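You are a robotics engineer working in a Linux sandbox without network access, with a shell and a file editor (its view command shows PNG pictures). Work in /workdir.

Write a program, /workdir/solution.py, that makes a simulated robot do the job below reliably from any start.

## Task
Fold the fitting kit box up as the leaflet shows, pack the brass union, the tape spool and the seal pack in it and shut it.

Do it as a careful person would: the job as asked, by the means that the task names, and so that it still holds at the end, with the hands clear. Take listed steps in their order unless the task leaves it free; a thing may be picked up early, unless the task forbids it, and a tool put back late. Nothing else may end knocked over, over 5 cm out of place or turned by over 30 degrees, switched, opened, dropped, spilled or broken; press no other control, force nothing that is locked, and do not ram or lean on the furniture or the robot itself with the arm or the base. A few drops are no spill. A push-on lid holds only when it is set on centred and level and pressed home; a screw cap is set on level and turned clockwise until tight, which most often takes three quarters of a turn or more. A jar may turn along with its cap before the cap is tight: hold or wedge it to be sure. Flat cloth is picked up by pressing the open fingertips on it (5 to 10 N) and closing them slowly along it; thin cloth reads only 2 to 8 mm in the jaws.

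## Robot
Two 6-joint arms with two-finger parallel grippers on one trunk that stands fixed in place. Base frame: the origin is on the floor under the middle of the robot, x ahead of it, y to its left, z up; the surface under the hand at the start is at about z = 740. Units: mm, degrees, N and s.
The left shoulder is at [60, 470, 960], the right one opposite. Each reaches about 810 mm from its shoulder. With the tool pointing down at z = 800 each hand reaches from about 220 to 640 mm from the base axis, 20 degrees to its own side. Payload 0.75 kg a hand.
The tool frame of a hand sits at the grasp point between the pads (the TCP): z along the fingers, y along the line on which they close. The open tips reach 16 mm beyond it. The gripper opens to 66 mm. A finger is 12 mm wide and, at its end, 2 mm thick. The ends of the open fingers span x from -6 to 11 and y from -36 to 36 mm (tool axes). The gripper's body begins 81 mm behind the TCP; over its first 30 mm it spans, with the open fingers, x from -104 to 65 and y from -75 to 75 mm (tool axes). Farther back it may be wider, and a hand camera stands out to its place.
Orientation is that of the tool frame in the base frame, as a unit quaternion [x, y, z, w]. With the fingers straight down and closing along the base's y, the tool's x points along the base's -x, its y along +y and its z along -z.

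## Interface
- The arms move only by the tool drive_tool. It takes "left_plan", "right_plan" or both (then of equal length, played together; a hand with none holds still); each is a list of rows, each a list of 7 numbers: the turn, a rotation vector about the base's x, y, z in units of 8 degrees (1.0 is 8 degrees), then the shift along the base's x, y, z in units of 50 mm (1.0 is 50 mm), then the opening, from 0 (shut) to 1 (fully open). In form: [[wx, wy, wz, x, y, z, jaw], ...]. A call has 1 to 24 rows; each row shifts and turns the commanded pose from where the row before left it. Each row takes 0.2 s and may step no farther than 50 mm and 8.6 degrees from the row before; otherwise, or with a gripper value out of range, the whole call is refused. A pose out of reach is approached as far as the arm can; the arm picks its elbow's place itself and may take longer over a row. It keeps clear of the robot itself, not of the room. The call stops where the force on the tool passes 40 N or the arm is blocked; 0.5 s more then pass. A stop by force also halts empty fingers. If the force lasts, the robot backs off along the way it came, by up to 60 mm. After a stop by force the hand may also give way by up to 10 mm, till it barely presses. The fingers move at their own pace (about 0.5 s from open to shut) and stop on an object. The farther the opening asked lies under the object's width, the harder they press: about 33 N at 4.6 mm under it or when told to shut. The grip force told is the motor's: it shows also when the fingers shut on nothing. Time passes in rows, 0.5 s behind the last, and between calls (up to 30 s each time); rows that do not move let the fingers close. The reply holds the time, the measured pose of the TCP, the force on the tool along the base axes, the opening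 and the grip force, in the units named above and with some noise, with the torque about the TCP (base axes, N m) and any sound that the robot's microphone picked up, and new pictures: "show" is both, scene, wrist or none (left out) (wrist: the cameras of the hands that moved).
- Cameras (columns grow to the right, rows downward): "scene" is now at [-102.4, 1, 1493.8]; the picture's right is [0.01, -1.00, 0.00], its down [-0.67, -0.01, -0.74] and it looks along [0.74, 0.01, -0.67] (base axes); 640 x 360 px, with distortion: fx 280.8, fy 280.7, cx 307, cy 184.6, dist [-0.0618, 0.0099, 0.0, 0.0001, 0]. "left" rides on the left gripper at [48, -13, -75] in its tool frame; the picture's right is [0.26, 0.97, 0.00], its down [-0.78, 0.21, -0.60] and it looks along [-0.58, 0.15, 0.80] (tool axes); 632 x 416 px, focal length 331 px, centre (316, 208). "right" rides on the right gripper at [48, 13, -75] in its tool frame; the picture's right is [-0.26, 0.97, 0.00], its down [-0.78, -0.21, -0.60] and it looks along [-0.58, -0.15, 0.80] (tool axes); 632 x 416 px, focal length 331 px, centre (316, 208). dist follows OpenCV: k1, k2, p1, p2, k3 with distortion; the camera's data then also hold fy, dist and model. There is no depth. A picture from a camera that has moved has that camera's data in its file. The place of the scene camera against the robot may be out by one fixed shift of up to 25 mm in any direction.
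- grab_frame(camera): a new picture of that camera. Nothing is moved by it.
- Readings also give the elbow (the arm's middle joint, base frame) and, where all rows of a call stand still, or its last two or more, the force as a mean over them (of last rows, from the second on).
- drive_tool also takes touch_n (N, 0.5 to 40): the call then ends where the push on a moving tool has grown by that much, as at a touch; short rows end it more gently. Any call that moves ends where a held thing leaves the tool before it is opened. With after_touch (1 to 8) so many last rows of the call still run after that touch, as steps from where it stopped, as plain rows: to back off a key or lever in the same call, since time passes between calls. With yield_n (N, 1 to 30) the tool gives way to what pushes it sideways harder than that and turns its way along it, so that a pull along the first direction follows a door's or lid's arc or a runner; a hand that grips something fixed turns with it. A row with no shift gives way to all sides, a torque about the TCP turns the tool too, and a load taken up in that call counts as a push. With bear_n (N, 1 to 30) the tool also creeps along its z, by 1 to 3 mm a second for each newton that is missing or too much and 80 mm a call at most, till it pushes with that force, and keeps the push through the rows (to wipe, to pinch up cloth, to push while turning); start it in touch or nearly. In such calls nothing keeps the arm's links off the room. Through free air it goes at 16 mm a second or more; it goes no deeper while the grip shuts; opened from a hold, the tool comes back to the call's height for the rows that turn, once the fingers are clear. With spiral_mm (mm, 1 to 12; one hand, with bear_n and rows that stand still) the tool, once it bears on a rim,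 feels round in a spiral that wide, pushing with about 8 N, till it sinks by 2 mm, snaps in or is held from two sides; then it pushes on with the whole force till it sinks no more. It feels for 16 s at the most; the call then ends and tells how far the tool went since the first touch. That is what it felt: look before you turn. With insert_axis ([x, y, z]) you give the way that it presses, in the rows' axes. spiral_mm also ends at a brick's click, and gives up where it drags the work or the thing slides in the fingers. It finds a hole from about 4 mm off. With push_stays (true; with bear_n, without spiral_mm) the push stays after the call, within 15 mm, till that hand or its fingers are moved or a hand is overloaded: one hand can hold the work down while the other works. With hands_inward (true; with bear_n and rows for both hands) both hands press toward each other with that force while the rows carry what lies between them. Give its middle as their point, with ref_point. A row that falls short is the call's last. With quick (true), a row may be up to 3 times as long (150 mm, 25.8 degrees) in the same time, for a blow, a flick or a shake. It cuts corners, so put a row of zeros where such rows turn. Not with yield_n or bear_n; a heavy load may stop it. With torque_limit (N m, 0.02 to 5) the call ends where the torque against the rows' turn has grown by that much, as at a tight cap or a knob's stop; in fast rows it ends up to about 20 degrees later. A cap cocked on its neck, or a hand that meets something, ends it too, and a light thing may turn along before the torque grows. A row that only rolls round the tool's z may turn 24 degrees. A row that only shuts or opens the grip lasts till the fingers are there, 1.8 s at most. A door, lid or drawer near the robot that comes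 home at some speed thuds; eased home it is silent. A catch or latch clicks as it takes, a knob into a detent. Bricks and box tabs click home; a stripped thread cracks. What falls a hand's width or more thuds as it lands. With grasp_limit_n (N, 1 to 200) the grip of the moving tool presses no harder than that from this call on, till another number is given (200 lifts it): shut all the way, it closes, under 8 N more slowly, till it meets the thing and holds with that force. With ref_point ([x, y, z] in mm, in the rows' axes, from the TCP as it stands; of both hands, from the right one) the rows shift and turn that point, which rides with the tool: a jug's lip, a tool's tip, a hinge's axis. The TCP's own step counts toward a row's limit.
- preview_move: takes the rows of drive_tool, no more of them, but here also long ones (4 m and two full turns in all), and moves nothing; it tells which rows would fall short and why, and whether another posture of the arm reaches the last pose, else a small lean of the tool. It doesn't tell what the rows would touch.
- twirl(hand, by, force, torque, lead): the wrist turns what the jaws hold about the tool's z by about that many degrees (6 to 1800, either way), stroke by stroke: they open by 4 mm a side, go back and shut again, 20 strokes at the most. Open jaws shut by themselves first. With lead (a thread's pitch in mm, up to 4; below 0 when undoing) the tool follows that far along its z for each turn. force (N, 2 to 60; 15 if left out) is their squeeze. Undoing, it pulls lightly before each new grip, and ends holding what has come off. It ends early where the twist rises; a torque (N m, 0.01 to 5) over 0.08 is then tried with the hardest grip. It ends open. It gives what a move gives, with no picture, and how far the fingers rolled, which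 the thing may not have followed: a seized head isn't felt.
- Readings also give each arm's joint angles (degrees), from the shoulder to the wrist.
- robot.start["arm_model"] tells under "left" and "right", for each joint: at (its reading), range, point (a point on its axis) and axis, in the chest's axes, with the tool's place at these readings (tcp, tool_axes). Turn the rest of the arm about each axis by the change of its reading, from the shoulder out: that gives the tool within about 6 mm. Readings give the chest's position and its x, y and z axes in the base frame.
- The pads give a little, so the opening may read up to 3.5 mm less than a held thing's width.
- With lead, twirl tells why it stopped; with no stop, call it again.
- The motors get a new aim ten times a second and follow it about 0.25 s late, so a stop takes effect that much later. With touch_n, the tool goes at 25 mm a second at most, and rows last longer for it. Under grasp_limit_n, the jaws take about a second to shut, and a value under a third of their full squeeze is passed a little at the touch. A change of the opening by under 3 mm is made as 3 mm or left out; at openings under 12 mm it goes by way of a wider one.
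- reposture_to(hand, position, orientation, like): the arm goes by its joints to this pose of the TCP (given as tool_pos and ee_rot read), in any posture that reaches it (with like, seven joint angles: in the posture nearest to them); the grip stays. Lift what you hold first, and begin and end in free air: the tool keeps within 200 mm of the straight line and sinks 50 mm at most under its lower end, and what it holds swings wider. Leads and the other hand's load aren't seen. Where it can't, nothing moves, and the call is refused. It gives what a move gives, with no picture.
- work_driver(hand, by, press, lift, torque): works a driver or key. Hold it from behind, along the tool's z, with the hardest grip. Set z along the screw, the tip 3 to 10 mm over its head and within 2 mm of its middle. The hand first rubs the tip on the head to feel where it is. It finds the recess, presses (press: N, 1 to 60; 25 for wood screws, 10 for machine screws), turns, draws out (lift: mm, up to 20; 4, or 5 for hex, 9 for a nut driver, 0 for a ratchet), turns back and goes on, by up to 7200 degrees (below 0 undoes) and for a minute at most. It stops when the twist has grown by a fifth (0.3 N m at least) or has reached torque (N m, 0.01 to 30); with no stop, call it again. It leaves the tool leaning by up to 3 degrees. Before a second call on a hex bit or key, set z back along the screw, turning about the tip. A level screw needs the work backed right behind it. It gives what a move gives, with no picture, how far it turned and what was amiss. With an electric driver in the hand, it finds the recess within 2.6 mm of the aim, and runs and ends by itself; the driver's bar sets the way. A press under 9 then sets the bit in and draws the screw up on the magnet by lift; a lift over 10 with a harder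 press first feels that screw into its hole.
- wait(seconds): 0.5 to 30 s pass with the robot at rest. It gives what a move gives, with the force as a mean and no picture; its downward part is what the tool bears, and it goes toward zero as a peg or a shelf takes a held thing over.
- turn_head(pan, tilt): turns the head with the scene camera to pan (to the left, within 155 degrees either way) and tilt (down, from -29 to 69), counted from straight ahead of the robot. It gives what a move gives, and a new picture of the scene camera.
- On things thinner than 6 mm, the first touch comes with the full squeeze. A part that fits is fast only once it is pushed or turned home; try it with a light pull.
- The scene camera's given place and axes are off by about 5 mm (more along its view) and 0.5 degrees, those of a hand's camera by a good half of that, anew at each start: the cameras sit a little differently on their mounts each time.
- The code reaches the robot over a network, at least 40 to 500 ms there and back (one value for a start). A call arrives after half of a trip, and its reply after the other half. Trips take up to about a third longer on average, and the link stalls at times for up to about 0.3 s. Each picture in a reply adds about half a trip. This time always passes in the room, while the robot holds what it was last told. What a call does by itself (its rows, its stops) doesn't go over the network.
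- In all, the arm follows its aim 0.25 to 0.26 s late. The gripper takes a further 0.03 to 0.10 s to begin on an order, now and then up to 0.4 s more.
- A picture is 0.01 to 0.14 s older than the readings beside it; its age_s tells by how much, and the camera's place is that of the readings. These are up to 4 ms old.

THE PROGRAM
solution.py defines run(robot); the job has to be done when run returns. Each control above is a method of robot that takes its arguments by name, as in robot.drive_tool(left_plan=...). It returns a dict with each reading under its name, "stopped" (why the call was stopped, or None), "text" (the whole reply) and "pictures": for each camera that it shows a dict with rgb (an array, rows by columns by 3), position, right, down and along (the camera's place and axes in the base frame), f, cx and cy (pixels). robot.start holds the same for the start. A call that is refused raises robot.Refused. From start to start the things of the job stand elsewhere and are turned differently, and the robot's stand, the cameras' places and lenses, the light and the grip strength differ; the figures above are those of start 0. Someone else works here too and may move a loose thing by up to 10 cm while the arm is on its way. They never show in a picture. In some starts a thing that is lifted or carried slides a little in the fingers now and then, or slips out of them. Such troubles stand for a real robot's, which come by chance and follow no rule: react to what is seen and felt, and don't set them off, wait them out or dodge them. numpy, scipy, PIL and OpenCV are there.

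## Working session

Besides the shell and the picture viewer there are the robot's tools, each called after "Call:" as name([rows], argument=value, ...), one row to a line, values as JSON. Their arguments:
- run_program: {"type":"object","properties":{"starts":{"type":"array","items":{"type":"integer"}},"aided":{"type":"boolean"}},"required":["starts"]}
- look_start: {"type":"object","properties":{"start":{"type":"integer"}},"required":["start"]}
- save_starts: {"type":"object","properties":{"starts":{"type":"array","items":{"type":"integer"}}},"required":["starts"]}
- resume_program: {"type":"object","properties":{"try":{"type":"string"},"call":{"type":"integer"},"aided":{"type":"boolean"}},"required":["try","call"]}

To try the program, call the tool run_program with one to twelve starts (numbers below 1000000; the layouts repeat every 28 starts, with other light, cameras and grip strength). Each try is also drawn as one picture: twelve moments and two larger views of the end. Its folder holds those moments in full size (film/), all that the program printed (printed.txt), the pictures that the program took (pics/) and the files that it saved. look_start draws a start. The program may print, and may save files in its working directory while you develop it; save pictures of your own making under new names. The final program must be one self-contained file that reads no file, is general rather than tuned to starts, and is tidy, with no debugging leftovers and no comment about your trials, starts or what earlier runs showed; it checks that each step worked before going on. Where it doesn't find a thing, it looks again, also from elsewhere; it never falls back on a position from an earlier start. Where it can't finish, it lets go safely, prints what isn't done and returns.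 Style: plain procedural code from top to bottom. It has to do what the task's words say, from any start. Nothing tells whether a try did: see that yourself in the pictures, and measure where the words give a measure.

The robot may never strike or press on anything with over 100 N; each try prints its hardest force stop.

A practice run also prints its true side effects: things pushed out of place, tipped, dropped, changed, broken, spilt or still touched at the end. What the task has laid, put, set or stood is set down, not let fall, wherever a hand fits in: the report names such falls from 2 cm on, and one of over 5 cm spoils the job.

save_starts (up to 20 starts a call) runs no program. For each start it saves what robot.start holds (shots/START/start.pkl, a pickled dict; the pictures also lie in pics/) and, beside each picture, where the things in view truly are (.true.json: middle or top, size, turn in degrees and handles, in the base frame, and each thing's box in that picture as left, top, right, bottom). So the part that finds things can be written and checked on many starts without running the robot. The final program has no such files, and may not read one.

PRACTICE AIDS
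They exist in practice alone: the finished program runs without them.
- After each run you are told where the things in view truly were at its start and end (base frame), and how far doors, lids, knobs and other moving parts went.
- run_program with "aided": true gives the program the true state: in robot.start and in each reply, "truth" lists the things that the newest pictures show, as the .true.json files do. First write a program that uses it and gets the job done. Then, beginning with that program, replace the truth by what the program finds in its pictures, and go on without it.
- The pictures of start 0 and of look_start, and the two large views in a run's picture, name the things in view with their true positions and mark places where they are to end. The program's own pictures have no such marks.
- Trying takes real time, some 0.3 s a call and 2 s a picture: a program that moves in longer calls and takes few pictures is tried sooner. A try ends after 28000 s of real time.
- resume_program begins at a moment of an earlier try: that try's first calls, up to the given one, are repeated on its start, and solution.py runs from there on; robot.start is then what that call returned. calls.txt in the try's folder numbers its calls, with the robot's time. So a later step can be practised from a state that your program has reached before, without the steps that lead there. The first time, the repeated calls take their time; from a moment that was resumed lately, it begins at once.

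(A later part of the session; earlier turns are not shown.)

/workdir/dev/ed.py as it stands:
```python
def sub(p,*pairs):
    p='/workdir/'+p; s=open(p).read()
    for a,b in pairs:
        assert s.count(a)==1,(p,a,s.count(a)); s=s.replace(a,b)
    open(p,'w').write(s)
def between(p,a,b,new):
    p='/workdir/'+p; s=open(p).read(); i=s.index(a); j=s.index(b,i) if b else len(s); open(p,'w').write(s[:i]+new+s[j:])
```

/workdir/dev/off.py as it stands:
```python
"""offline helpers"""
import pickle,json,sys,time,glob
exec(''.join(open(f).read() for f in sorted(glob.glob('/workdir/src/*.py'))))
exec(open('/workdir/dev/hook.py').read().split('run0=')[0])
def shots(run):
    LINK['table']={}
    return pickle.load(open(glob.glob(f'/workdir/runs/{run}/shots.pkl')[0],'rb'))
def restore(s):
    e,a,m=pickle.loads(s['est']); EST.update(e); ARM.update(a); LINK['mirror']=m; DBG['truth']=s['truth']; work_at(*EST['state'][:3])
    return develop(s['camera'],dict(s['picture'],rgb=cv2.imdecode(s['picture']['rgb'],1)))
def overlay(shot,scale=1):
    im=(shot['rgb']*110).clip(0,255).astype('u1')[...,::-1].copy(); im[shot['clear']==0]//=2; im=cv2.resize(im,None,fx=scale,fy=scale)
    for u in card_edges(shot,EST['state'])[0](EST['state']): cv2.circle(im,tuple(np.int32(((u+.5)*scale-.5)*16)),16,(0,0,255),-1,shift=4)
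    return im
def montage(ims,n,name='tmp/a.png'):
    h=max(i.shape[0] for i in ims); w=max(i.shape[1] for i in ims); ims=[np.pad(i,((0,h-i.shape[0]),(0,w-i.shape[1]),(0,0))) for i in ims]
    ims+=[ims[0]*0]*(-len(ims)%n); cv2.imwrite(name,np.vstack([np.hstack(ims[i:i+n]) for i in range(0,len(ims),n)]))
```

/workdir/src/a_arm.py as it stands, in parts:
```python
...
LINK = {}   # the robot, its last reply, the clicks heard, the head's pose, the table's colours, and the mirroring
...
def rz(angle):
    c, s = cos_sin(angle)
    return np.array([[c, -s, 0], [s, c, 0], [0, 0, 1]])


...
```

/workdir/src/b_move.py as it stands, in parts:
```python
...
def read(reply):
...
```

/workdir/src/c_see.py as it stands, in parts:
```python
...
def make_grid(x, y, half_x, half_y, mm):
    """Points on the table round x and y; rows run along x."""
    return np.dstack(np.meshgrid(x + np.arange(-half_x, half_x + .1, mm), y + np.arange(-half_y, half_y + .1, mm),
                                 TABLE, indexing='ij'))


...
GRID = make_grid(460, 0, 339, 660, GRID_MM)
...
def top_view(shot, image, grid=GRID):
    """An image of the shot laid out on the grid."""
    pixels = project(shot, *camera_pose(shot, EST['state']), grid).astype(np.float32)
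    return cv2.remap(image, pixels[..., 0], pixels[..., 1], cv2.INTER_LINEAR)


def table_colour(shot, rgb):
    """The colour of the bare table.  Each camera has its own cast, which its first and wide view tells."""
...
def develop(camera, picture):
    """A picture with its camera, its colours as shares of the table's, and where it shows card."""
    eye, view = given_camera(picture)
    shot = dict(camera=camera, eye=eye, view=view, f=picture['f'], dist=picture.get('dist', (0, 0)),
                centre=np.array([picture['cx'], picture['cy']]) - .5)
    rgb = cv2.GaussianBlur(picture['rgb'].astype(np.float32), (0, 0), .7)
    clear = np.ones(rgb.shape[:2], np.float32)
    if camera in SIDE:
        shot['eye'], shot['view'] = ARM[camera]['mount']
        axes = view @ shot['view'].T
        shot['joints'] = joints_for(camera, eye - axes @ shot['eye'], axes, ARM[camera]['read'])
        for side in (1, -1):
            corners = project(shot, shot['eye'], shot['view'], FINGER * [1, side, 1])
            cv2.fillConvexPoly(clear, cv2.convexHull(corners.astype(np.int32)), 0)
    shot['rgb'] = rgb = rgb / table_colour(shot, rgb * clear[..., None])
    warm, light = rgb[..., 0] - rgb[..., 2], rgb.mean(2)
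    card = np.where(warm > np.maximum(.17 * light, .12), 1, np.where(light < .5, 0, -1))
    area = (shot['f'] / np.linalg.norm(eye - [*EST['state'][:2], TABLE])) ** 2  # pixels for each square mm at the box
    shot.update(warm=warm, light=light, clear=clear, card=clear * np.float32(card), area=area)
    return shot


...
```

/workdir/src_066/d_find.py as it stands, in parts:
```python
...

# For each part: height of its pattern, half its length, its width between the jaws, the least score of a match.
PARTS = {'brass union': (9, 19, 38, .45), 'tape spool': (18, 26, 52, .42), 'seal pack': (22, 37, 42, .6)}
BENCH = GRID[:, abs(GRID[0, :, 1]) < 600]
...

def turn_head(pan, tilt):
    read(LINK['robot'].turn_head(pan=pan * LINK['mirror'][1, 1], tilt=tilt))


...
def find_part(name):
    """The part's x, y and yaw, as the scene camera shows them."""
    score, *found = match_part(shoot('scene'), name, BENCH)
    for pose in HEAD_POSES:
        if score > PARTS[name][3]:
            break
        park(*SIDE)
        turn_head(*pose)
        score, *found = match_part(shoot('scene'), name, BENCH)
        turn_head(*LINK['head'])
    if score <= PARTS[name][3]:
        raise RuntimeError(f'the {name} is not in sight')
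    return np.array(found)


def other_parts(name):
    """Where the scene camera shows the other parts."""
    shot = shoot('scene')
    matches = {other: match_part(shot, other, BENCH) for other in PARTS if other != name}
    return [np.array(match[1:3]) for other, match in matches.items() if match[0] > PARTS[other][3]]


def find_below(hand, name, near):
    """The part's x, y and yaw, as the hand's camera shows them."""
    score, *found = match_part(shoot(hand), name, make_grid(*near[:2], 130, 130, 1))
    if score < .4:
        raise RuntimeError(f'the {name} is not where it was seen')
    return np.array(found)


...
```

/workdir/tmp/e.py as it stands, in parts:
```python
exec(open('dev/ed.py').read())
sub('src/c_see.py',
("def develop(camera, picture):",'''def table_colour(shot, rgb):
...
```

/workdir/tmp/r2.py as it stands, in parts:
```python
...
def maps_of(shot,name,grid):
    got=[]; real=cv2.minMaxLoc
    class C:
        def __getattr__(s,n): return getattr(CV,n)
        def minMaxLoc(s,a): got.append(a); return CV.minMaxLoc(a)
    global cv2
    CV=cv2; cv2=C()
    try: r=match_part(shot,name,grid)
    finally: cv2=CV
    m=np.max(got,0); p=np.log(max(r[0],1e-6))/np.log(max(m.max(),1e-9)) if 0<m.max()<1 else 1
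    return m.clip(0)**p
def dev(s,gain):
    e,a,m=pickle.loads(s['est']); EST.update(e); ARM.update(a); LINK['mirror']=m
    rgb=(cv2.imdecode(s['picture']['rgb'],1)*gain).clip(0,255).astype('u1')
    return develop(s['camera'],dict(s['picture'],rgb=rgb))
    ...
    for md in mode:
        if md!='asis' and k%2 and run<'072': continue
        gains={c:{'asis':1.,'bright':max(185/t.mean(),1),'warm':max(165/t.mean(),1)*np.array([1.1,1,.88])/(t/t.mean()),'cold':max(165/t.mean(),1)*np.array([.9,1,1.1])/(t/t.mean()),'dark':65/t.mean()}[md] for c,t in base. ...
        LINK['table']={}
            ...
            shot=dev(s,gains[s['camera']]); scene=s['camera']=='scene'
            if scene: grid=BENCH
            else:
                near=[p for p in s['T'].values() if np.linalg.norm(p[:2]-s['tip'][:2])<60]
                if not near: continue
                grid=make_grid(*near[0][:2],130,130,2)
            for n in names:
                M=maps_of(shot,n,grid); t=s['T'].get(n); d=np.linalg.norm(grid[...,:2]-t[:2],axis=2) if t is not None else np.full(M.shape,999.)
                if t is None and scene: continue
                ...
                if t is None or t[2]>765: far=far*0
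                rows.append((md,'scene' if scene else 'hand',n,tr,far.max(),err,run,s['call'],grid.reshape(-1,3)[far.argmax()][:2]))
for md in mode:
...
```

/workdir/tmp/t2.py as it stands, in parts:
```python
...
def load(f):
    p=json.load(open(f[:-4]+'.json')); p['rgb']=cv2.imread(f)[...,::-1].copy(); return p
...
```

```bash
cd /workdir && python3 - <<'EOF'
s=open('tmp/r2.py').read()
s=s.replace("    got=[]; real=cv2.minMaxLoc\n","    global cv2\n    got=[]\n").replace("    global cv2\n    CV=cv2","    CV=cv2")
open('tmp/r2.py','w').write(s)
EOF
export OMP_NUM_THREADS=1 OPENBLAS_NUM_THREADS=1
(time python3 tmp/r2.py now bt asis,bright,warm,cold,dark) > tmp/o1 2>&1 & (time python3 tmp/r2.py now s asis,bright,warm) > tmp/o2 2>&1; wait; cat tmp/o1 tmp/o2
```

```text
Shell command timed out.
Tool interaction exceeded 880.0 seconds.
```

```bash

```

```text
(no output)
```

```bash
cd /workdir; ps aux | grep r2.py | head; cat tmp/o1 tmp/o2
```

```text
agent    12666  0.0  0.0   4320  2676 ?        S    18:55   0:00 grep r2.py
bash: line 270: 12638 Killed                     python3 tmp/r2.py now s asis,bright,warm

real	1m55.660s
user	1m10.651s
sys	0m12.014s
```

```bash
cd /workdir && sed -i 's/\[far.argmax()\]\[:2\]))/[far.argmax()][:2].copy()))/' tmp/r2.py && free -m && export OMP_NUM_THREADS=1 OPENBLAS_NUM_THREADS=1
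(time timeout 500 python3 tmp/r2.py now bt asis,bright,warm,cold,dark) > tmp/o1 2>&1 & (time timeout 500 python3 tmp/r2.py now s asis,bright,warm) > tmp/o2 2>&1; wait; cat tmp/o1 tmp/o2
```

```text
               total        used        free      shared  buff/cache   available
Mem:            3984         247        3831          13          61        3737
Swap:              0           0           0
asis   scene brass n204 true 0.78 0.78 0.79 0.82 0.92 false 0.33 0.31 0.31 0.22 0.15 margin 0.55 err 4.1 13 2036 27 35 262 322 -33
asis   scene tape  n202 true 0.37 0.38 0.38 0.57 0.66 false 0.46 0.46 0.46 0.44 0.42 margin -0.05 err 4.0 11 2052 372 21 330 355 -33
asis   hand  brass n95 true 0.73 0.73 0.74 0.75 0.77 false 0.40 0.37 0.36 0.15 0.00 margin 0.42 err 4.0 12 2052 292 45 32 482 375
asis   hand  tape  n137 true 0.38 0.47 0.49 0.60 0.77 false 0.46 0.46 0.46 0.43 0.36 margin 0.17 err 4.0 10 2052 317 2037 312 504 -381
bright scene brass n137 true 0.78 0.78 0.79 0.82 0.92 false 0.38 0.34 0.31 0.25 0.16 margin 0.51 err 4.0 11 2036 27 1008 39 748 -102
bright scene tape  n135 true 0.34 0.35 0.36 0.51 0.64 false 0.46 0.46 0.46 0.44 0.41 margin -0.07 err 4.0 9 2052 372 21 286 511 -384
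bright hand  brass n65 true 0.73 0.73 0.74 0.75 0.77 false 0.33 0.32 0.29 0.14 0.00 margin 0.50 err 4.0 8 2052 292 37 36 544 316
bright hand  tape  n89 true 0.01 0.38 0.47 0.57 0.77 false 0.50 0.50 0.49 0.44 0.37 margin -0.07 err 4.0 30 44 273 2015 28 524 -322
warm   scene brass n137 true 0.78 0.79 0.80 0.82 0.92 false 0.42 0.36 0.34 0.24 0.16 margin 0.47 err 4.0 11 2036 27 1008 39 748 -102
warm   scene tape  n135 true 0.39 0.39 0.39 0.59 0.68 false 0.59 0.59 0.59 0.58 0.58 margin -0.04 err 4.0 12 2052 372 1008 39 766 -171
warm   hand  brass n65 true 0.72 0.73 0.74 0.75 0.77 false 0.33 0.32 0.29 0.14 0.00 margin 0.50 err 4.0 8 2052 292 37 36 544 316
warm   hand  tape  n89 true 0.38 0.47 0.49 0.60 0.77 false 0.60 0.54 0.54 0.47 0.38 margin 0.16 err 4.0 8 2052 317 44 254 660 200
cold   scene brass n137 true 0.78 0.79 0.80 0.82 0.92 false 0.34 0.32 0.32 0.23 0.15 margin 0.59 err 4.1 11 2036 27 35 262 322 -33
cold   scene tape  n135 true 0.34 0.34 0.35 0.53 0.63 false 0.46 0.46 0.46 0.45 0.42 margin -0.07 err 4.1 10 2052 372 2031 23 388 -279
cold   hand  brass n65 true 0.72 0.73 0.74 0.75 0.77 false 0.33 0.32 0.29 0.14 0.00 margin 0.50 err 4.0 8 2052 292 37 36 544 316
cold   hand  tape  n89 true 0.38 0.47 0.49 0.60 0.77 false 0.46 0.46 0.46 0.43 0.37 margin 0.17 err 4.0 8 2052 317 2037 312 504 -381
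dark   scene brass n137 true 0.79 0.79 0.80 0.82 0.92 false 0.38 0.37 0.36 0.23 0.15 margin 0.56 err 4.2 11 42 27 35 262 322 -33
dark   scene tape  n135 true 0.37 0.37 0.38 0.56 0.66 false 0.46 0.46 0.46 0.45 0.42 margin -0.05 err 4.0 7 2052 343 37 42 655 -297
dark   hand  brass n65 true 0.72 0.73 0.74 0.75 0.77 false 0.33 0.32 0.28 0.15 0.00 margin 0.50 err 4.0 8 2052 292 37 36 544 316
dark   hand  tape  n89 true 0.37 0.46 0.49 0.59 0.77 false 0.46 0.46 0.46 0.43 0.37 margin 0.17 err 4.0 8 2052 317 2037 312 504 -381

real	4m29.942s
user	4m20.675s
sys	0m5.081s

real	8m20.063s
user	8m11.693s
sys	0m2.324s
```

```bash
cd /workdir && python3 - <<'EOF'
exec(open('dev/ed.py').read())
sub('src/c_see.py',("""    shot['rgb'] = rgb = rgb / table_colour(shot, rgb * clear[..., None])
""","""    table = table_colour(shot, rgb * clear[..., None])
    rgb = rgb / table
"""),("""    shot.update(warm=warm, light=light, clear=clear, card=clear * np.float32(card), area=area)
""","""    shot.update(warm=warm, light=light, clear=clear, card=clear * np.float32(card), area=area,
                rgb=np.minimum(rgb, 255 / table.max()))  # what is overexposed stays white
"""))
EOF
cat > tmp/v_a.py <<'EOF'
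def colour_maps(shot):
    red, green, blue = np.moveaxis(shot['rgb'], 2, 0) / np.maximum(shot['light'], .45)
    yellow = green - blue - .55 * np.maximum(red - green, .3)  # tells brass from card in the shade
    maps = dict(brass=(yellow - .22) / .1, blue=(blue - red - .1) / .25,
                white=(shot['light'] - 1.06) / .2 * (abs(red - blue + .06) < .2))
    return {colour: np.float32(image.clip(0, 1) * shot['clear']) for colour, image in maps.items()}

def part_pattern(name, yaw, mm):
    reach = int((PARTS[name][1] + 10) / mm) * mm
    x, y = np.moveaxis(make_grid(0, 0, reach, reach, mm)[..., :2] @ rz(yaw)[:2, :2], 2, 0)
    radius, label = np.hypot(x, y), (abs(x) < 31) & (abs(y) < 21)
    if name == 'brass union':
        return dict(brass=radius < 19), radius < 29
    if name == 'tape spool':
        ring = (radius > 13.5) & (radius < 24)
        return dict(white=ring - 2.5 * (radius < 9.5)), radius < 36
    return dict(blue=label & (y > 5), white=label & (y <= 5)), (abs(x) < 39) & (abs(y) < 29)

def match_part(shot, name, grid):
    mm = grid[1, 0, 0] - grid[0, 0, 0]
    views = {colour: top_view(shot, image, grid + PARTS[name][0] * Z) for colour, image in colour_maps(shot).items()}
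    best = (0, 0, 0, 0)
    for yaw in np.arange(0, 360, 3 * mm) if name == 'seal pack' else [0]:
        (pattern, surround), scores = part_pattern(name, yaw, mm), 1
        for colour, field in pattern.items():
            energy = cv2.filter2D(views[colour] ** 2 + .01, -1, np.float32(surround)) * (field > 0).sum()
            scores = scores * (cv2.filter2D(views[colour], -1, np.float32(field)) / np.sqrt(energy)).clip(0)
        _, score, _, (column, row) = cv2.minMaxLoc(scores)
        best = max(best, (score ** (1 / len(pattern)), *grid[row, column, :2], yaw))
    return best
EOF
sed -i 's/grid=make_grid(\*near\[0\]\[:2\],130,130,2)/grid=make_grid(*near[0][:2],129,129,3 if "seal pack" in names else 1.5)/; s/if scene: grid=BENCH/if scene: grid=BENCH[40:170,30:-30] if "seal pack" in names else BENCH/' tmp/r2.py
export OMP_NUM_THREADS=1 OPENBLAS_NUM_THREADS=1
(time timeout 500 python3 tmp/r2.py a t asis,bright,warm,cold,dark) > tmp/o1 2>&1 & (time timeout 500 python3 tmp/r2.py a s asis,bright,warm) > tmp/o2 2>&1; wait; cat tmp/o1 tmp/o2
```

```text
asis   scene tape  n202 true 0.75 0.76 0.76 0.80 0.85 false 0.67 0.61 0.59 0.55 0.46 margin 0.11 err 3.6 10 19 266 37 57 748 123
asis   hand  tape  n137 true 0.21 0.29 0.35 0.52 0.88 false 0.56 0.52 0.51 0.43 0.34 margin -0.06 err 3.4 10 2052 317 21 30 748 90
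bright scene tape  n135 true 0.74 0.74 0.74 0.83 0.87 false 0.64 0.62 0.62 0.56 0.47 margin 0.24 err 3.6 9 2001 307 2048 57 379 231
bright hand  tape  n89 true 0.21 0.29 0.35 0.53 0.89 false 0.58 0.51 0.50 0.44 0.35 margin -0.06 err 3.4 8 2052 317 21 30 749 90
warm   scene tape  n135 true 0.79 0.79 0.80 0.83 0.86 false 0.68 0.65 0.63 0.57 0.47 margin 0.18 err 3.6 9 2037 321 27 53 385 267
warm   hand  tape  n89 true 0.21 0.29 0.35 0.53 0.89 false 0.58 0.52 0.52 0.43 0.35 margin -0.05 err 3.0 8 2052 317 21 30 749 90
cold   scene tape  n135 true 0.80 0.81 0.81 0.83 0.86 false 0.61 0.61 0.61 0.57 0.46 margin 0.23 err 3.6 9 2037 321 1 41 511 87
cold   hand  tape  n89 true 0.21 0.29 0.35 0.53 0.89 false 0.59 0.53 0.51 0.44 0.35 margin -0.06 err 3.0 8 2052 317 21 30 749 90
dark   scene tape  n135 true 0.61 0.65 0.66 0.79 0.85 false 0.65 0.65 0.63 0.57 0.46 margin 0.13 err 3.6 9 2001 315 2015 39 799 6
dark   hand  tape  n89 true 0.20 0.26 0.34 0.51 0.88 false 0.55 0.50 0.49 0.41 0.34 margin -0.02 err 3.0 8 2052 317 21 30 748 90

real	3m39.228s
user	3m33.894s
sys	0m2.224s

real	8m20.034s
user	8m13.747s
sys	0m1.374s
```

```bash
cd /workdir && cat > tmp/r3.py <<'EOF'
import sys; a=sys.argv[1:]; sys.argv=['',a[0],'t','asis']
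exec(open('tmp/r2.py').read().split('rows=[]')[0])
ims=[]
D={r[9:]:(f,s) for r,f,s in pickle.load(open('tmp/set.pkl','rb'))}
for spec in a[1:]:
    run,call=spec.split(':'); first,sel=D[run]; LINK['table']={}
    for s in first.values(): dev(s,1.)
    s=[s for s in sel if s['call']==int(call)][-1]; shot=dev(s,1.); m=colour_maps(shot); print(s['camera'],LINK['table'][s['camera']],s['tip'],s['T'])
    ims+=[cv2.imdecode(s['picture']['rgb'],1)[...,::-1],(np.dstack([m['blue'],m['white'],m['brass']])*255).astype('u1')]
t=time.time(); match_part(shot,'seal pack',BENCH); print(time.time()-t)
montage(ims,2)
EOF
timeout 100 python3 tmp/r3.py a 2052:317 21:30 37:57
```

```text
left [188.1 189.7 187.9] [446.3 465.8   2.2] {'brass union': array([356.,  31., 755.]), 'tape spool': array([448., 464., 749.]), 'seal pack': array([ 519., -390.,  751.])}
left [129.  132.3 133.9] [613.2 220.5  74. ] {'brass union': array([635., 219., 752.]), 'tape spool': array([350., 292., 749.]), 'seal pack': array([ 510., -378.,  751.])}
scene [116.9 115.8 116.1] None {'brass union': array([550., 281., 752.]), 'tape spool': array([478., 394., 749.]), 'seal pack': array([ 531., -386.,  751.])}
1.1683483123779297
```

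View /workdir/tmp/a.png

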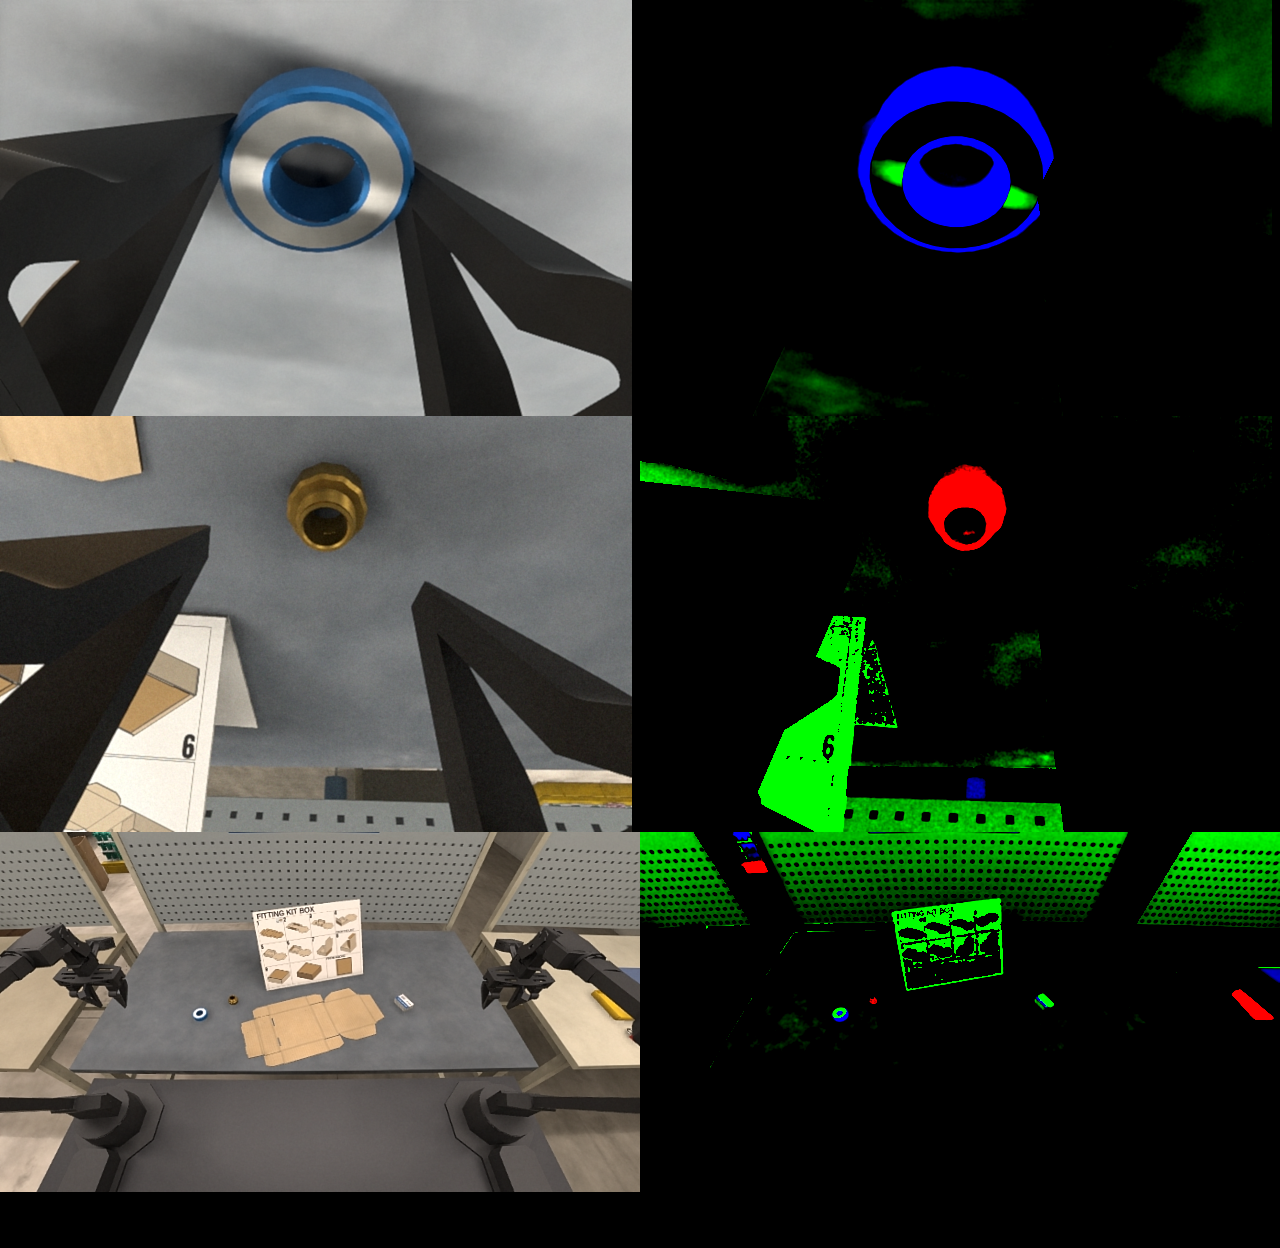

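```bash
cd /workdir && python3 - <<'EOF'
s=open('tmp/v_a.py').read()
s=s.replace("return dict(white=ring - 2.5 * (radius < 9.5)), radius < 36","return dict(blue=(radius < 30) & ~ring, white=ring - 2.5 * (radius < 9.5)), radius < 36")
s=s.replace("/ np.sqrt(energy)).clip(0)","/ np.sqrt(energy)).clip(0) ** dict(brass=1,white=.75,blue=.25)[colour]").replace("score ** (1 / len(pattern))","score")
s=s.replace("(radius < 24)","(radius < 23)")
open('tmp/v_b.py','w').write(s)
s=open('tmp/r2.py').read()
s=s.replace("                if not near: continue\n","                if not near or s['tip'][2]<28: continue\n").replace("        if md!='asis' and k%2 and run<'072': continue\n","        if (md!='asis' or 'seal pack' in names) and k%(6 if 'seal pack' in names else 2) and run<'072': continue\n")
s=s.replace("                M=maps_of(shot,n,grid);","                if n[0]=='s' and scene and s is not sel[0] and s is not [q for q in sel if q['camera']=='scene'][-1]: continue\n                M=maps_of(shot,n,grid);")
open('tmp/r2.py','w').write(s)
EOF
export OMP_NUM_THREADS=1 OPENBLAS_NUM_THREADS=1
(time timeout 500 python3 tmp/r2.py b t asis,bright,warm,cold,dark) > tmp/o1 2>&1 & (time timeout 500 python3 tmp/r2.py b s asis,bright,warm) > tmp/o2 2>&1; wait; cat tmp/o1 tmp/o2
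```

```text
asis   scene tape  n202 true 0.64 0.64 0.65 0.69 0.74 false 0.40 0.40 0.38 0.36 0.34 margin 0.31 err 3.6 9 2052 372 47 23 463 -300
asis   hand  tape  n90 true 0.64 0.77 0.79 0.82 0.85 false 0.46 0.44 0.43 0.30 0.26 margin 0.37 err 3.4 10 2052 314 47 30 432 -318
bright scene tape  n135 true 0.61 0.62 0.62 0.67 0.75 false 0.37 0.36 0.36 0.34 0.33 margin 0.31 err 3.2 9 2001 293 35 297 394 9
bright hand  tape  n59 true 0.64 0.78 0.81 0.81 0.86 false 0.38 0.38 0.37 0.32 0.27 margin 0.37 err 3.4 8 2052 314 33 294 352 382
warm   scene tape  n135 true 0.65 0.65 0.65 0.71 0.76 false 0.37 0.36 0.36 0.36 0.34 margin 0.34 err 3.6 9 2052 372 37 42 655 -294
warm   hand  tape  n59 true 0.64 0.77 0.81 0.81 0.86 false 0.39 0.38 0.38 0.32 0.27 margin 0.37 err 3.4 8 2052 314 2031 335 472 -472
cold   scene tape  n135 true 0.61 0.61 0.61 0.68 0.74 false 0.36 0.35 0.35 0.34 0.33 margin 0.30 err 3.2 7 2052 372 2048 27 490 285
cold   hand  tape  n59 true 0.64 0.77 0.81 0.81 0.86 false 0.41 0.38 0.38 0.32 0.26 margin 0.37 err 3.4 8 2052 314 2031 335 473 -471
dark   scene tape  n135 true 0.59 0.62 0.63 0.68 0.74 false 0.41 0.41 0.40 0.37 0.34 margin 0.23 err 3.6 9 2001 315 2001 271 355 -465
dark   hand  tape  n59 true 0.64 0.78 0.78 0.80 0.86 false 0.38 0.38 0.37 0.32 0.26 margin 0.37 err 3.4 8 2052 314 33 294 352 382

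real	2m57.856s
user	2m50.899s
sys	0m3.762s
asis   scene seal  n32 true 0.00 0.22 0.71 0.75 0.85 false 0.64 0.64 0.63 0.63 0.58 margin -0.62 err 4.0 420 2008 27 42 27 484 264
asis   hand  seal  n67 true 0.67 0.71 0.77 0.78 0.84 false 0.60 0.59 0.56 0.42 0.33 margin 0.36 err 3.0 7 44 30 33 292 386 397
bright scene seal  n32 true 0.00 0.18 0.44 0.64 0.80 false 0.62 0.62 0.62 0.62 0.58 margin -0.60 err 3.8 420 2008 27 44 23 343 396
bright hand  seal  n67 true 0.77 0.77 0.77 0.79 0.84 false 0.59 0.59 0.55 0.43 0.32 margin 0.42 err 3.0 7 2052 350 33 294 386 397
warm   scene seal  n32 true 0.22 0.34 0.70 0.73 0.84 false 0.62 0.62 0.62 0.62 0.58 margin -0.40 err 3.8 18 2036 27 2015 23 565 312
warm   hand  seal  n67 true 0.57 0.76 0.77 0.79 0.84 false 0.59 0.59 0.55 0.43 0.33 margin 0.40 err 3.0 7 2001 34 33 294 386 397

real	2m42.468s
user	2m39.915s
sys	0m0.937s
```

```bash
cd /workdir && python3 - <<'EOF'
s=open('tmp/r2.py').read()
s=s.replace("grid=BENCH[40:170,30:-30] if","grid=BENCH[40:195,:] if")
s+="""
for r in rows:
    if r[3]<r[4]+.15: print(r[:2],r[3:8])
"""
open('tmp/r2.py','w').write(s)
EOF
export OMP_NUM_THREADS=1 OPENBLAS_NUM_THREADS=1
(time timeout 500 python3 tmp/r2.py a s asis,bright,warm) > tmp/o1 2>&1 & (time timeout 500 python3 tmp/r2.py now s asis,bright,warm) > tmp/o2 2>&1; wait; cat tmp/o1 tmp/o2;  timeout 100 python3 tmp/r3.py b 2036:27 2008:27
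```

```text
asis   scene seal  n32 true 0.65 0.70 0.72 0.73 0.85 false 0.63 0.63 0.63 0.63 0.54 margin 0.18 err 4.1 11 2015 327 42 27 484 264
asis   hand  seal  n67 true 0.71 0.73 0.77 0.79 0.83 false 0.54 0.53 0.52 0.40 0.32 margin 0.38 err 3.0 7 44 30 33 292 386 400
bright scene seal  n32 true 0.26 0.51 0.61 0.65 0.77 false 0.63 0.62 0.62 0.61 0.56 margin -0.22 err 3.6 11 2015 327 1007 23 565 306
bright hand  seal  n67 true 0.77 0.78 0.79 0.79 0.83 false 0.54 0.53 0.52 0.40 0.31 margin 0.42 err 3.0 7 2031 335 33 294 386 397
warm   scene seal  n32 true 0.63 0.71 0.72 0.73 0.83 false 0.62 0.62 0.61 0.61 0.54 margin 0.13 err 4.1 9 2015 327 1007 23 565 309
warm   hand  seal  n67 true 0.64 0.76 0.79 0.79 0.84 false 0.53 0.53 0.52 0.40 0.32 margin 0.40 err 3.0 7 2001 34 33 294 386 400
('bright', 'scene') (np.float64(0.5090658910957211), np.float64(0.46407102859587734), np.float64(2.23606797749979), '067_start42', 314)
('bright', 'scene') (np.float64(0.6535880821454491), np.float64(0.5563132552845649), np.float64(3.605551275463989), '072_start2001', 315)
('bright', 'scene') (np.float64(0.2596349803244012), np.float64(0.4749891672357772), np.float64(2.0), '072_start2015', 327)
('warm', 'scene') (np.float64(0.6275820806010822), np.float64(0.4932899617031159), np.float64(2.0), '072_start2015', 327)
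('bright', 'scene') (np.float64(0.6697414251416527), np.float64(0.5200293092534951), np.float64(4.0), '072_start2031', 349)
('bright', 'scene') (np.float64(0.7419219387709413), np.float64(0.6080356904203335), np.float64(5.0), '072_start44', 23)

real	2m51.490s
user	2m46.855s
sys	0m1.391s
asis   scene seal  n32 true 0.55 0.62 0.65 0.69 0.82 false 0.63 0.63 0.63 0.63 0.54 margin 0.08 err 4.1 11 2015 327 2036 27 517 306
asis   hand  seal  n67 true 0.78 0.78 0.78 0.79 0.83 false 0.54 0.53 0.52 0.40 0.32 margin 0.43 err 3.0 7 1007 30 33 292 386 400
bright scene seal  n32 true 0.25 0.40 0.50 0.57 0.71 false 0.62 0.62 0.62 0.62 0.57 margin -0.27 err 4.2 29 2015 327 1007 23 565 306
bright hand  seal  n67 true 0.77 0.78 0.78 0.79 0.82 false 0.53 0.53 0.52 0.40 0.32 margin 0.44 err 3.0 7 1007 30 33 294 386 397
warm   scene seal  n32 true 0.54 0.63 0.64 0.66 0.78 false 0.62 0.62 0.62 0.61 0.56 margin 0.03 err 4.1 9 2015 327 1007 23 565 306
warm   hand  seal  n67 true 0.65 0.78 0.78 0.79 0.83 false 0.53 0.53 0.52 0.40 0.32 margin 0.44 err 3.0 7 2001 34 33 294 386 397
('bright', 'scene') (np.float64(0.6847686655018634), np.float64(0.5828473250045624), np.float64(1.4142135623730951), '065_start1', 25)
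('bright', 'scene') (np.float64(0.6135314352838425), np.float64(0.5101637325493983), np.float64(6.4031242374328485), '065_start1', 305)
('bright', 'scene') (np.float64(0.7175406879755927), np.float64(0.6168886648402377), np.float64(5.385164807134504), '067_start42', 27)
('bright', 'scene') (np.float64(0.40032502433518985), np.float64(0.483212950809701), np.float64(2.23606797749979), '067_start42', 314)
('warm', 'scene') (np.float64(0.6393404149937132), np.float64(0.4966780905798985), np.float64(5.0990195135927845), '067_start42', 314)
('bright', 'scene') (np.float64(0.5736184253920366), np.float64(0.456687702319473), np.float64(0.0), '072_start1007', 310)
('bright', 'scene') (np.float64(0.6118936124976534), np.float64(0.5391350993765102), np.float64(4.123105625617661), '072_start1008', 303)
('bright', 'scene') (np.float64(0.6888156294664335), np.float64(0.5502744156391877), np.float64(3.605551275463989), '072_start1018', 323)
('bright', 'scene') (np.float64(0.7178552212600593), np.float64(0.5870324766007802), np.float64(2.8284271247461903), '072_start2001', 27)
('bright', 'scene') (np.float64(0.5883873016065877), np.float64(0.5542772666403023), np.float64(3.605551275463989), '072_start2001', 315)
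('bright', 'scene') (np.float64(0.6573436260952611), np.float64(0.5370142295877967), np.float64(6.082762530298219), '072_start2008', 337)
('asis', 'scene') (np.float64(0.553758537104321), np.float64(0.47246804679790444), np.float64(2.0), '072_start2015', 327)
('bright', 'scene') (np.float64(0.7565991027345657), np.float64(0.620914342246751), np.float64(1.0), '072_start2015', 23)
('bright', 'scene') (np.float64(0.24687297135533334), np.float64(0.5203091782640907), np.float64(29.206163733020468), '072_start2015', 327)
('warm', 'scene') (np.float64(0.5374387836046317), np.float64(0.5120164539964377), np.float64(2.0), '072_start2015', 327)
('bright', 'scene') (np.float64(0.5970867128448181), np.float64(0.5771717028750527), np.float64(4.0), '072_start2031', 349)
('bright', 'scene') (np.float64(0.5036288895751593), np.float64(0.470962173800619), np.float64(5.656854249492381), '072_start2036', 306)
('warm', 'scene') (np.float64(0.6312660474451186), np.float64(0.5029323731606856), np.float64(5.656854249492381), '072_start2036', 306)
('bright', 'scene') (np.float64(0.7081845165629789), np.float64(0.5818468381664278), np.float64(11.40175425099138), '072_start2037', 27)
('bright', 'scene') (np.float64(0.5980369520210507), np.float64(0.4631430613083843), np.float64(6.0), '072_start2037', 321)
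('bright', 'scene') (np.float64(0.6830711756976697), np.float64(0.6081640793897369), np.float64(5.0), '072_start44', 23)
('bright', 'scene') (np.float64(0.6130177676008474), np.float64(0.49975457298126247), np.float64(4.242640687119285), '072_start44', 311)
('warm', 'scene') (np.float64(0.7471661203391319), np.float64(0.5977982209628498), np.float64(3.1622776601683795), '072_start44', 23)

real	2m50.418s
user	2m46.623s
sys	0m1.448s
scene [145.7 151.2 151.7] None {'brass union': array([471., 266., 752.]), 'tape spool': array([542., 311., 749.]), 'seal pack': array([ 643., -386.,  751.])}
scene [130.4 136.  140.5] None {'brass union': array([471., 266., 752.]), 'tape spool': array([542., 311., 749.]), 'seal pack': array([ 643., -386.,  751.])}
0.8261184692382812
```

View /workdir/tmp/a.png

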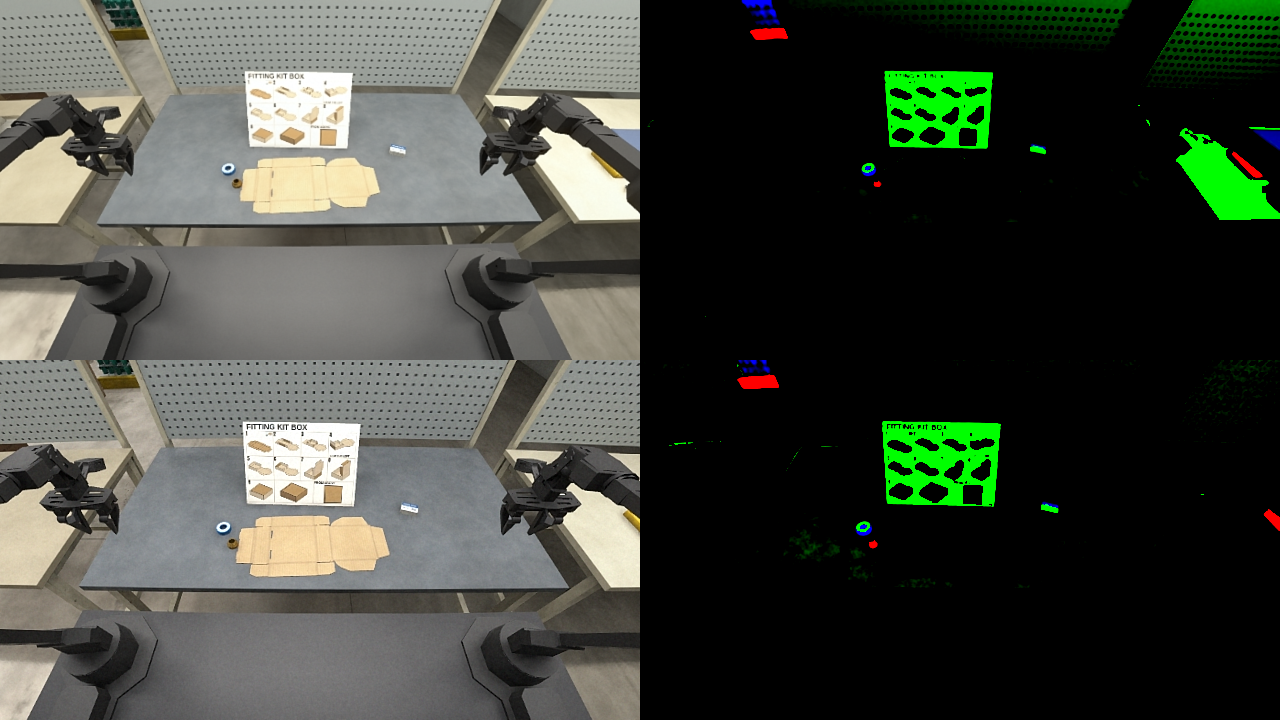

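```bash
cd /workdir && python3 - <<'EOF'
exec(open('dev/ed.py').read())
between('src/d_find.py',"# For each part: height","def turn_head",'''# For each part: the height of its pattern, half its length, its width between the jaws.
PARTS = {'brass union': (9, 19, 38), 'tape spool': (18, 26, 52), 'seal pack': (22, 37, 42)}
COLOUR_WEIGHT = dict(brass=1, white=.75, blue=.25)  # bright light washes the blue out
GOOD_MATCH = .5
BENCH = GRID[:, abs(GRID[0, :, 1]) < 600]
HEAD_POSES = ((0, 52), (20, 45), (-20, 45), (0, 62))


def colour_maps(shot):
    red, green, blue = np.moveaxis(shot['rgb'], 2, 0) / np.maximum(shot['light'], .45)
    yellow = green - blue - .55 * np.maximum(red - green, .3)  # tells brass from card in the shade
    maps = dict(brass=(yellow - .22) / .1, blue=(blue - red - .1) / .25,
                white=(shot['light'] - 1.06) / .2 * (abs(red - blue + .06) < .2))
    return {colour: np.float32(image.clip(0, 1) * shot['clear']) for colour, image in maps.items()}


def part_pattern(name, yaw, mm):
    """Where the part shows which colour from above, and the field in which it shows nothing else of these colours."""
    reach = int((PARTS[name][1] + 10) / mm) * mm
    x, y = np.moveaxis(make_grid(0, 0, reach, reach, mm)[..., :2] @ rz(yaw)[:2, :2], 2, 0)
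    radius, label = np.hypot(x, y), (abs(x) < 31) & (abs(y) < 21)
    if name == 'brass union':
        return dict(brass=radius < 19), radius < 29
    if name == 'tape spool':
        ring = (radius > 13.5) & (radius < 23)
        return dict(blue=(radius < 30) & ~ring, white=ring - 2.5 * (radius < 9.5)), radius < 36
    return dict(blue=label & (y > 5), white=label & (y <= 5)), (abs(x) < 39) & (abs(y) < 29)


def match_part(shot, name, grid):
    """The best match of the part on the grid: its score from 0 to 1, x, y and yaw."""
    mm, best, yaws = grid[1, 0, 0] - grid[0, 0, 0], (0, 0, 0, 0), [0]
    views = {colour: top_view(shot, image, grid + PARTS[name][0] * Z) for colour, image in colour_maps(shot).items()}
    if name == 'seal pack':  # it has a yaw, and the colours of the spool
        yaws, spool = np.arange(0, 360, 3 * mm), match_part(shot, 'tape spool', grid)
        if spool[0] > GOOD_MATCH:
            views['white'][np.linalg.norm(grid[..., :2] - spool[1:3], axis=2) < 30] = 0
    for yaw in yaws:
        (pattern, surround), scores = part_pattern(name, yaw, mm), 1
        for colour, field in pattern.items():
            energy = cv2.filter2D(views[colour] ** 2 + .01, -1, np.float32(surround)) * (field > 0).sum()
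            likeness = cv2.filter2D(views[colour], -1, np.float32(field)) / np.sqrt(energy)
            scores = scores * likeness.clip(0) ** COLOUR_WEIGHT[colour]
        _, score, _, (column, row) = cv2.minMaxLoc(scores)
        best = max(best, (score, *grid[row, column, :2], yaw))
    return best


''')
s=open('src/d_find.py').read()
s=s.replace("PARTS[name][3]","GOOD_MATCH").replace("PARTS[other][3]","GOOD_MATCH").replace("if score < .4:","if score <= GOOD_MATCH:")
open('src/d_find.py','w').write(s)
s=open('tmp/r2.py').read()
s=s.replace("    m=np.max(got,0);","    got=got[1:] if name=='seal pack' else got\n    m=np.max(got,0);")
open('tmp/r2.py','w').write(s)
EOF
grep -n "def turn_head" -B3 src/d_find.py; grep -n GOOD_MATCH src/*.py
export OMP_NUM_THREADS=1 OPENBLAS_NUM_THREADS=1
(time timeout 540 python3 tmp/r2.py now s asis,bright,warm,cold,dark) > tmp/o1 2>&1 & (time timeout 540 python3 tmp/r2.py now b asis,bright,warm,cold,dark) > tmp/o2 2>&1; wait; cat tmp/o1 tmp/o2
```

```text
50-    return best
51-
52-
53:def turn_head(pan, tilt):
src/d_find.py:8:GOOD_MATCH = .5
src/d_find.py:40:        if spool[0] > GOOD_MATCH:
src/d_find.py:78:        if score > GOOD_MATCH:
src/d_find.py:84:    if score <= GOOD_MATCH:
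src/d_find.py:93:    return [np.array(match[1:3]) for other, match in matches.items() if match[0] > GOOD_MATCH]
src/d_find.py:99:    if score <= GOOD_MATCH:
asis   scene seal  n32 true 0.71 0.75 0.76 0.76 0.86 false 0.43 0.42 0.41 0.41 0.36 margin 0.34 err 4.0 9 2015 327 1008 23 553 -228
asis   hand  seal  n67 true 0.67 0.71 0.77 0.78 0.84 false 0.65 0.62 0.62 0.38 0.29 margin 0.36 err 3.0 7 44 30 33 292 392 400
bright scene seal  n32 true 0.44 0.64 0.69 0.72 0.82 false 0.55 0.43 0.42 0.42 0.37 margin 0.12 err 3.8 11 2015 327 2001 315 412 9
bright hand  seal  n67 true 0.77 0.77 0.77 0.79 0.84 false 0.64 0.62 0.61 0.39 0.30 margin 0.42 err 3.0 7 2052 350 33 292 392 400
warm   scene seal  n32 true 0.70 0.73 0.76 0.76 0.84 false 0.47 0.43 0.43 0.43 0.38 margin 0.33 err 3.8 9 2015 327 2001 27 703 162
warm   hand  seal  n67 true 0.57 0.76 0.77 0.79 0.84 false 0.64 0.62 0.61 0.38 0.30 margin 0.40 err 3.0 7 2001 34 33 292 392 400
cold   scene seal  n32 true 0.51 0.67 0.70 0.74 0.81 false 0.42 0.42 0.41 0.41 0.36 margin 0.16 err 4.1 11 2015 327 1008 23 553 -228
cold   hand  seal  n67 true 0.73 0.77 0.77 0.78 0.83 false 0.64 0.62 0.61 0.39 0.30 margin 0.38 err 3.0 7 2031 335 33 292 392 400
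dark   scene seal  n32 true 0.57 0.65 0.69 0.75 0.85 false 0.43 0.42 0.41 0.40 0.35 margin 0.31 err 4.1 9 2001 315 1008 23 553 -228
dark   hand  seal  n67 true 0.24 0.31 0.32 0.72 0.84 false 0.65 0.62 0.62 0.38 0.28 margin 0.15 err 3.0 11 2001 34 33 292 392 400
('bright', 'scene') (np.float64(0.44373287615682827), np.float64(0.3212680346212449), np.float64(2.0), '072_start2015', 327)

real	4m16.760s
user	4m13.222s
sys	0m1.191s
asis   scene brass n204 true 0.78 0.78 0.79 0.82 0.92 false 0.33 0.31 0.31 0.22 0.15 margin 0.55 err 4.1 13 2036 27 35 262 322 -33
asis   hand  brass n95 true 0.71 0.73 0.74 0.76 0.78 false 0.36 0.34 0.33 0.20 0.00 margin 0.44 err 3.4 11 2036 249 45 29 482 376
bright scene brass n137 true 0.78 0.78 0.79 0.82 0.92 false 0.38 0.34 0.31 0.25 0.16 margin 0.51 err 4.0 11 2036 27 1008 39 748 -102
bright hand  brass n65 true 0.72 0.73 0.74 0.75 0.77 false 0.32 0.28 0.26 0.19 0.00 margin 0.51 err 3.4 8 2036 249 37 33 537 314
warm   scene brass n137 true 0.78 0.79 0.80 0.82 0.92 false 0.42 0.36 0.34 0.24 0.16 margin 0.47 err 4.0 11 2036 27 1008 39 748 -102
warm   hand  brass n65 true 0.72 0.73 0.74 0.75 0.77 false 0.32 0.28 0.26 0.19 0.00 margin 0.51 err 3.4 8 2036 249 37 33 537 314
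cold   scene brass n137 true 0.78 0.79 0.80 0.82 0.92 false 0.34 0.32 0.32 0.23 0.15 margin 0.59 err 4.1 11 2036 27 35 262 322 -33
cold   hand  brass n65 true 0.72 0.73 0.74 0.75 0.77 false 0.32 0.28 0.26 0.19 0.00 margin 0.51 err 3.4 8 2036 249 37 33 537 314
dark   scene brass n137 true 0.79 0.79 0.80 0.82 0.92 false 0.38 0.37 0.36 0.23 0.15 margin 0.56 err 4.2 11 42 27 35 262 322 -33
dark   hand  brass n65 true 0.71 0.73 0.74 0.75 0.77 false 0.31 0.28 0.26 0.20 0.00 margin 0.51 err 3.4 8 2036 249 37 33 537 314

real	2m27.827s
user	2m23.937s
sys	0m2.335s
```

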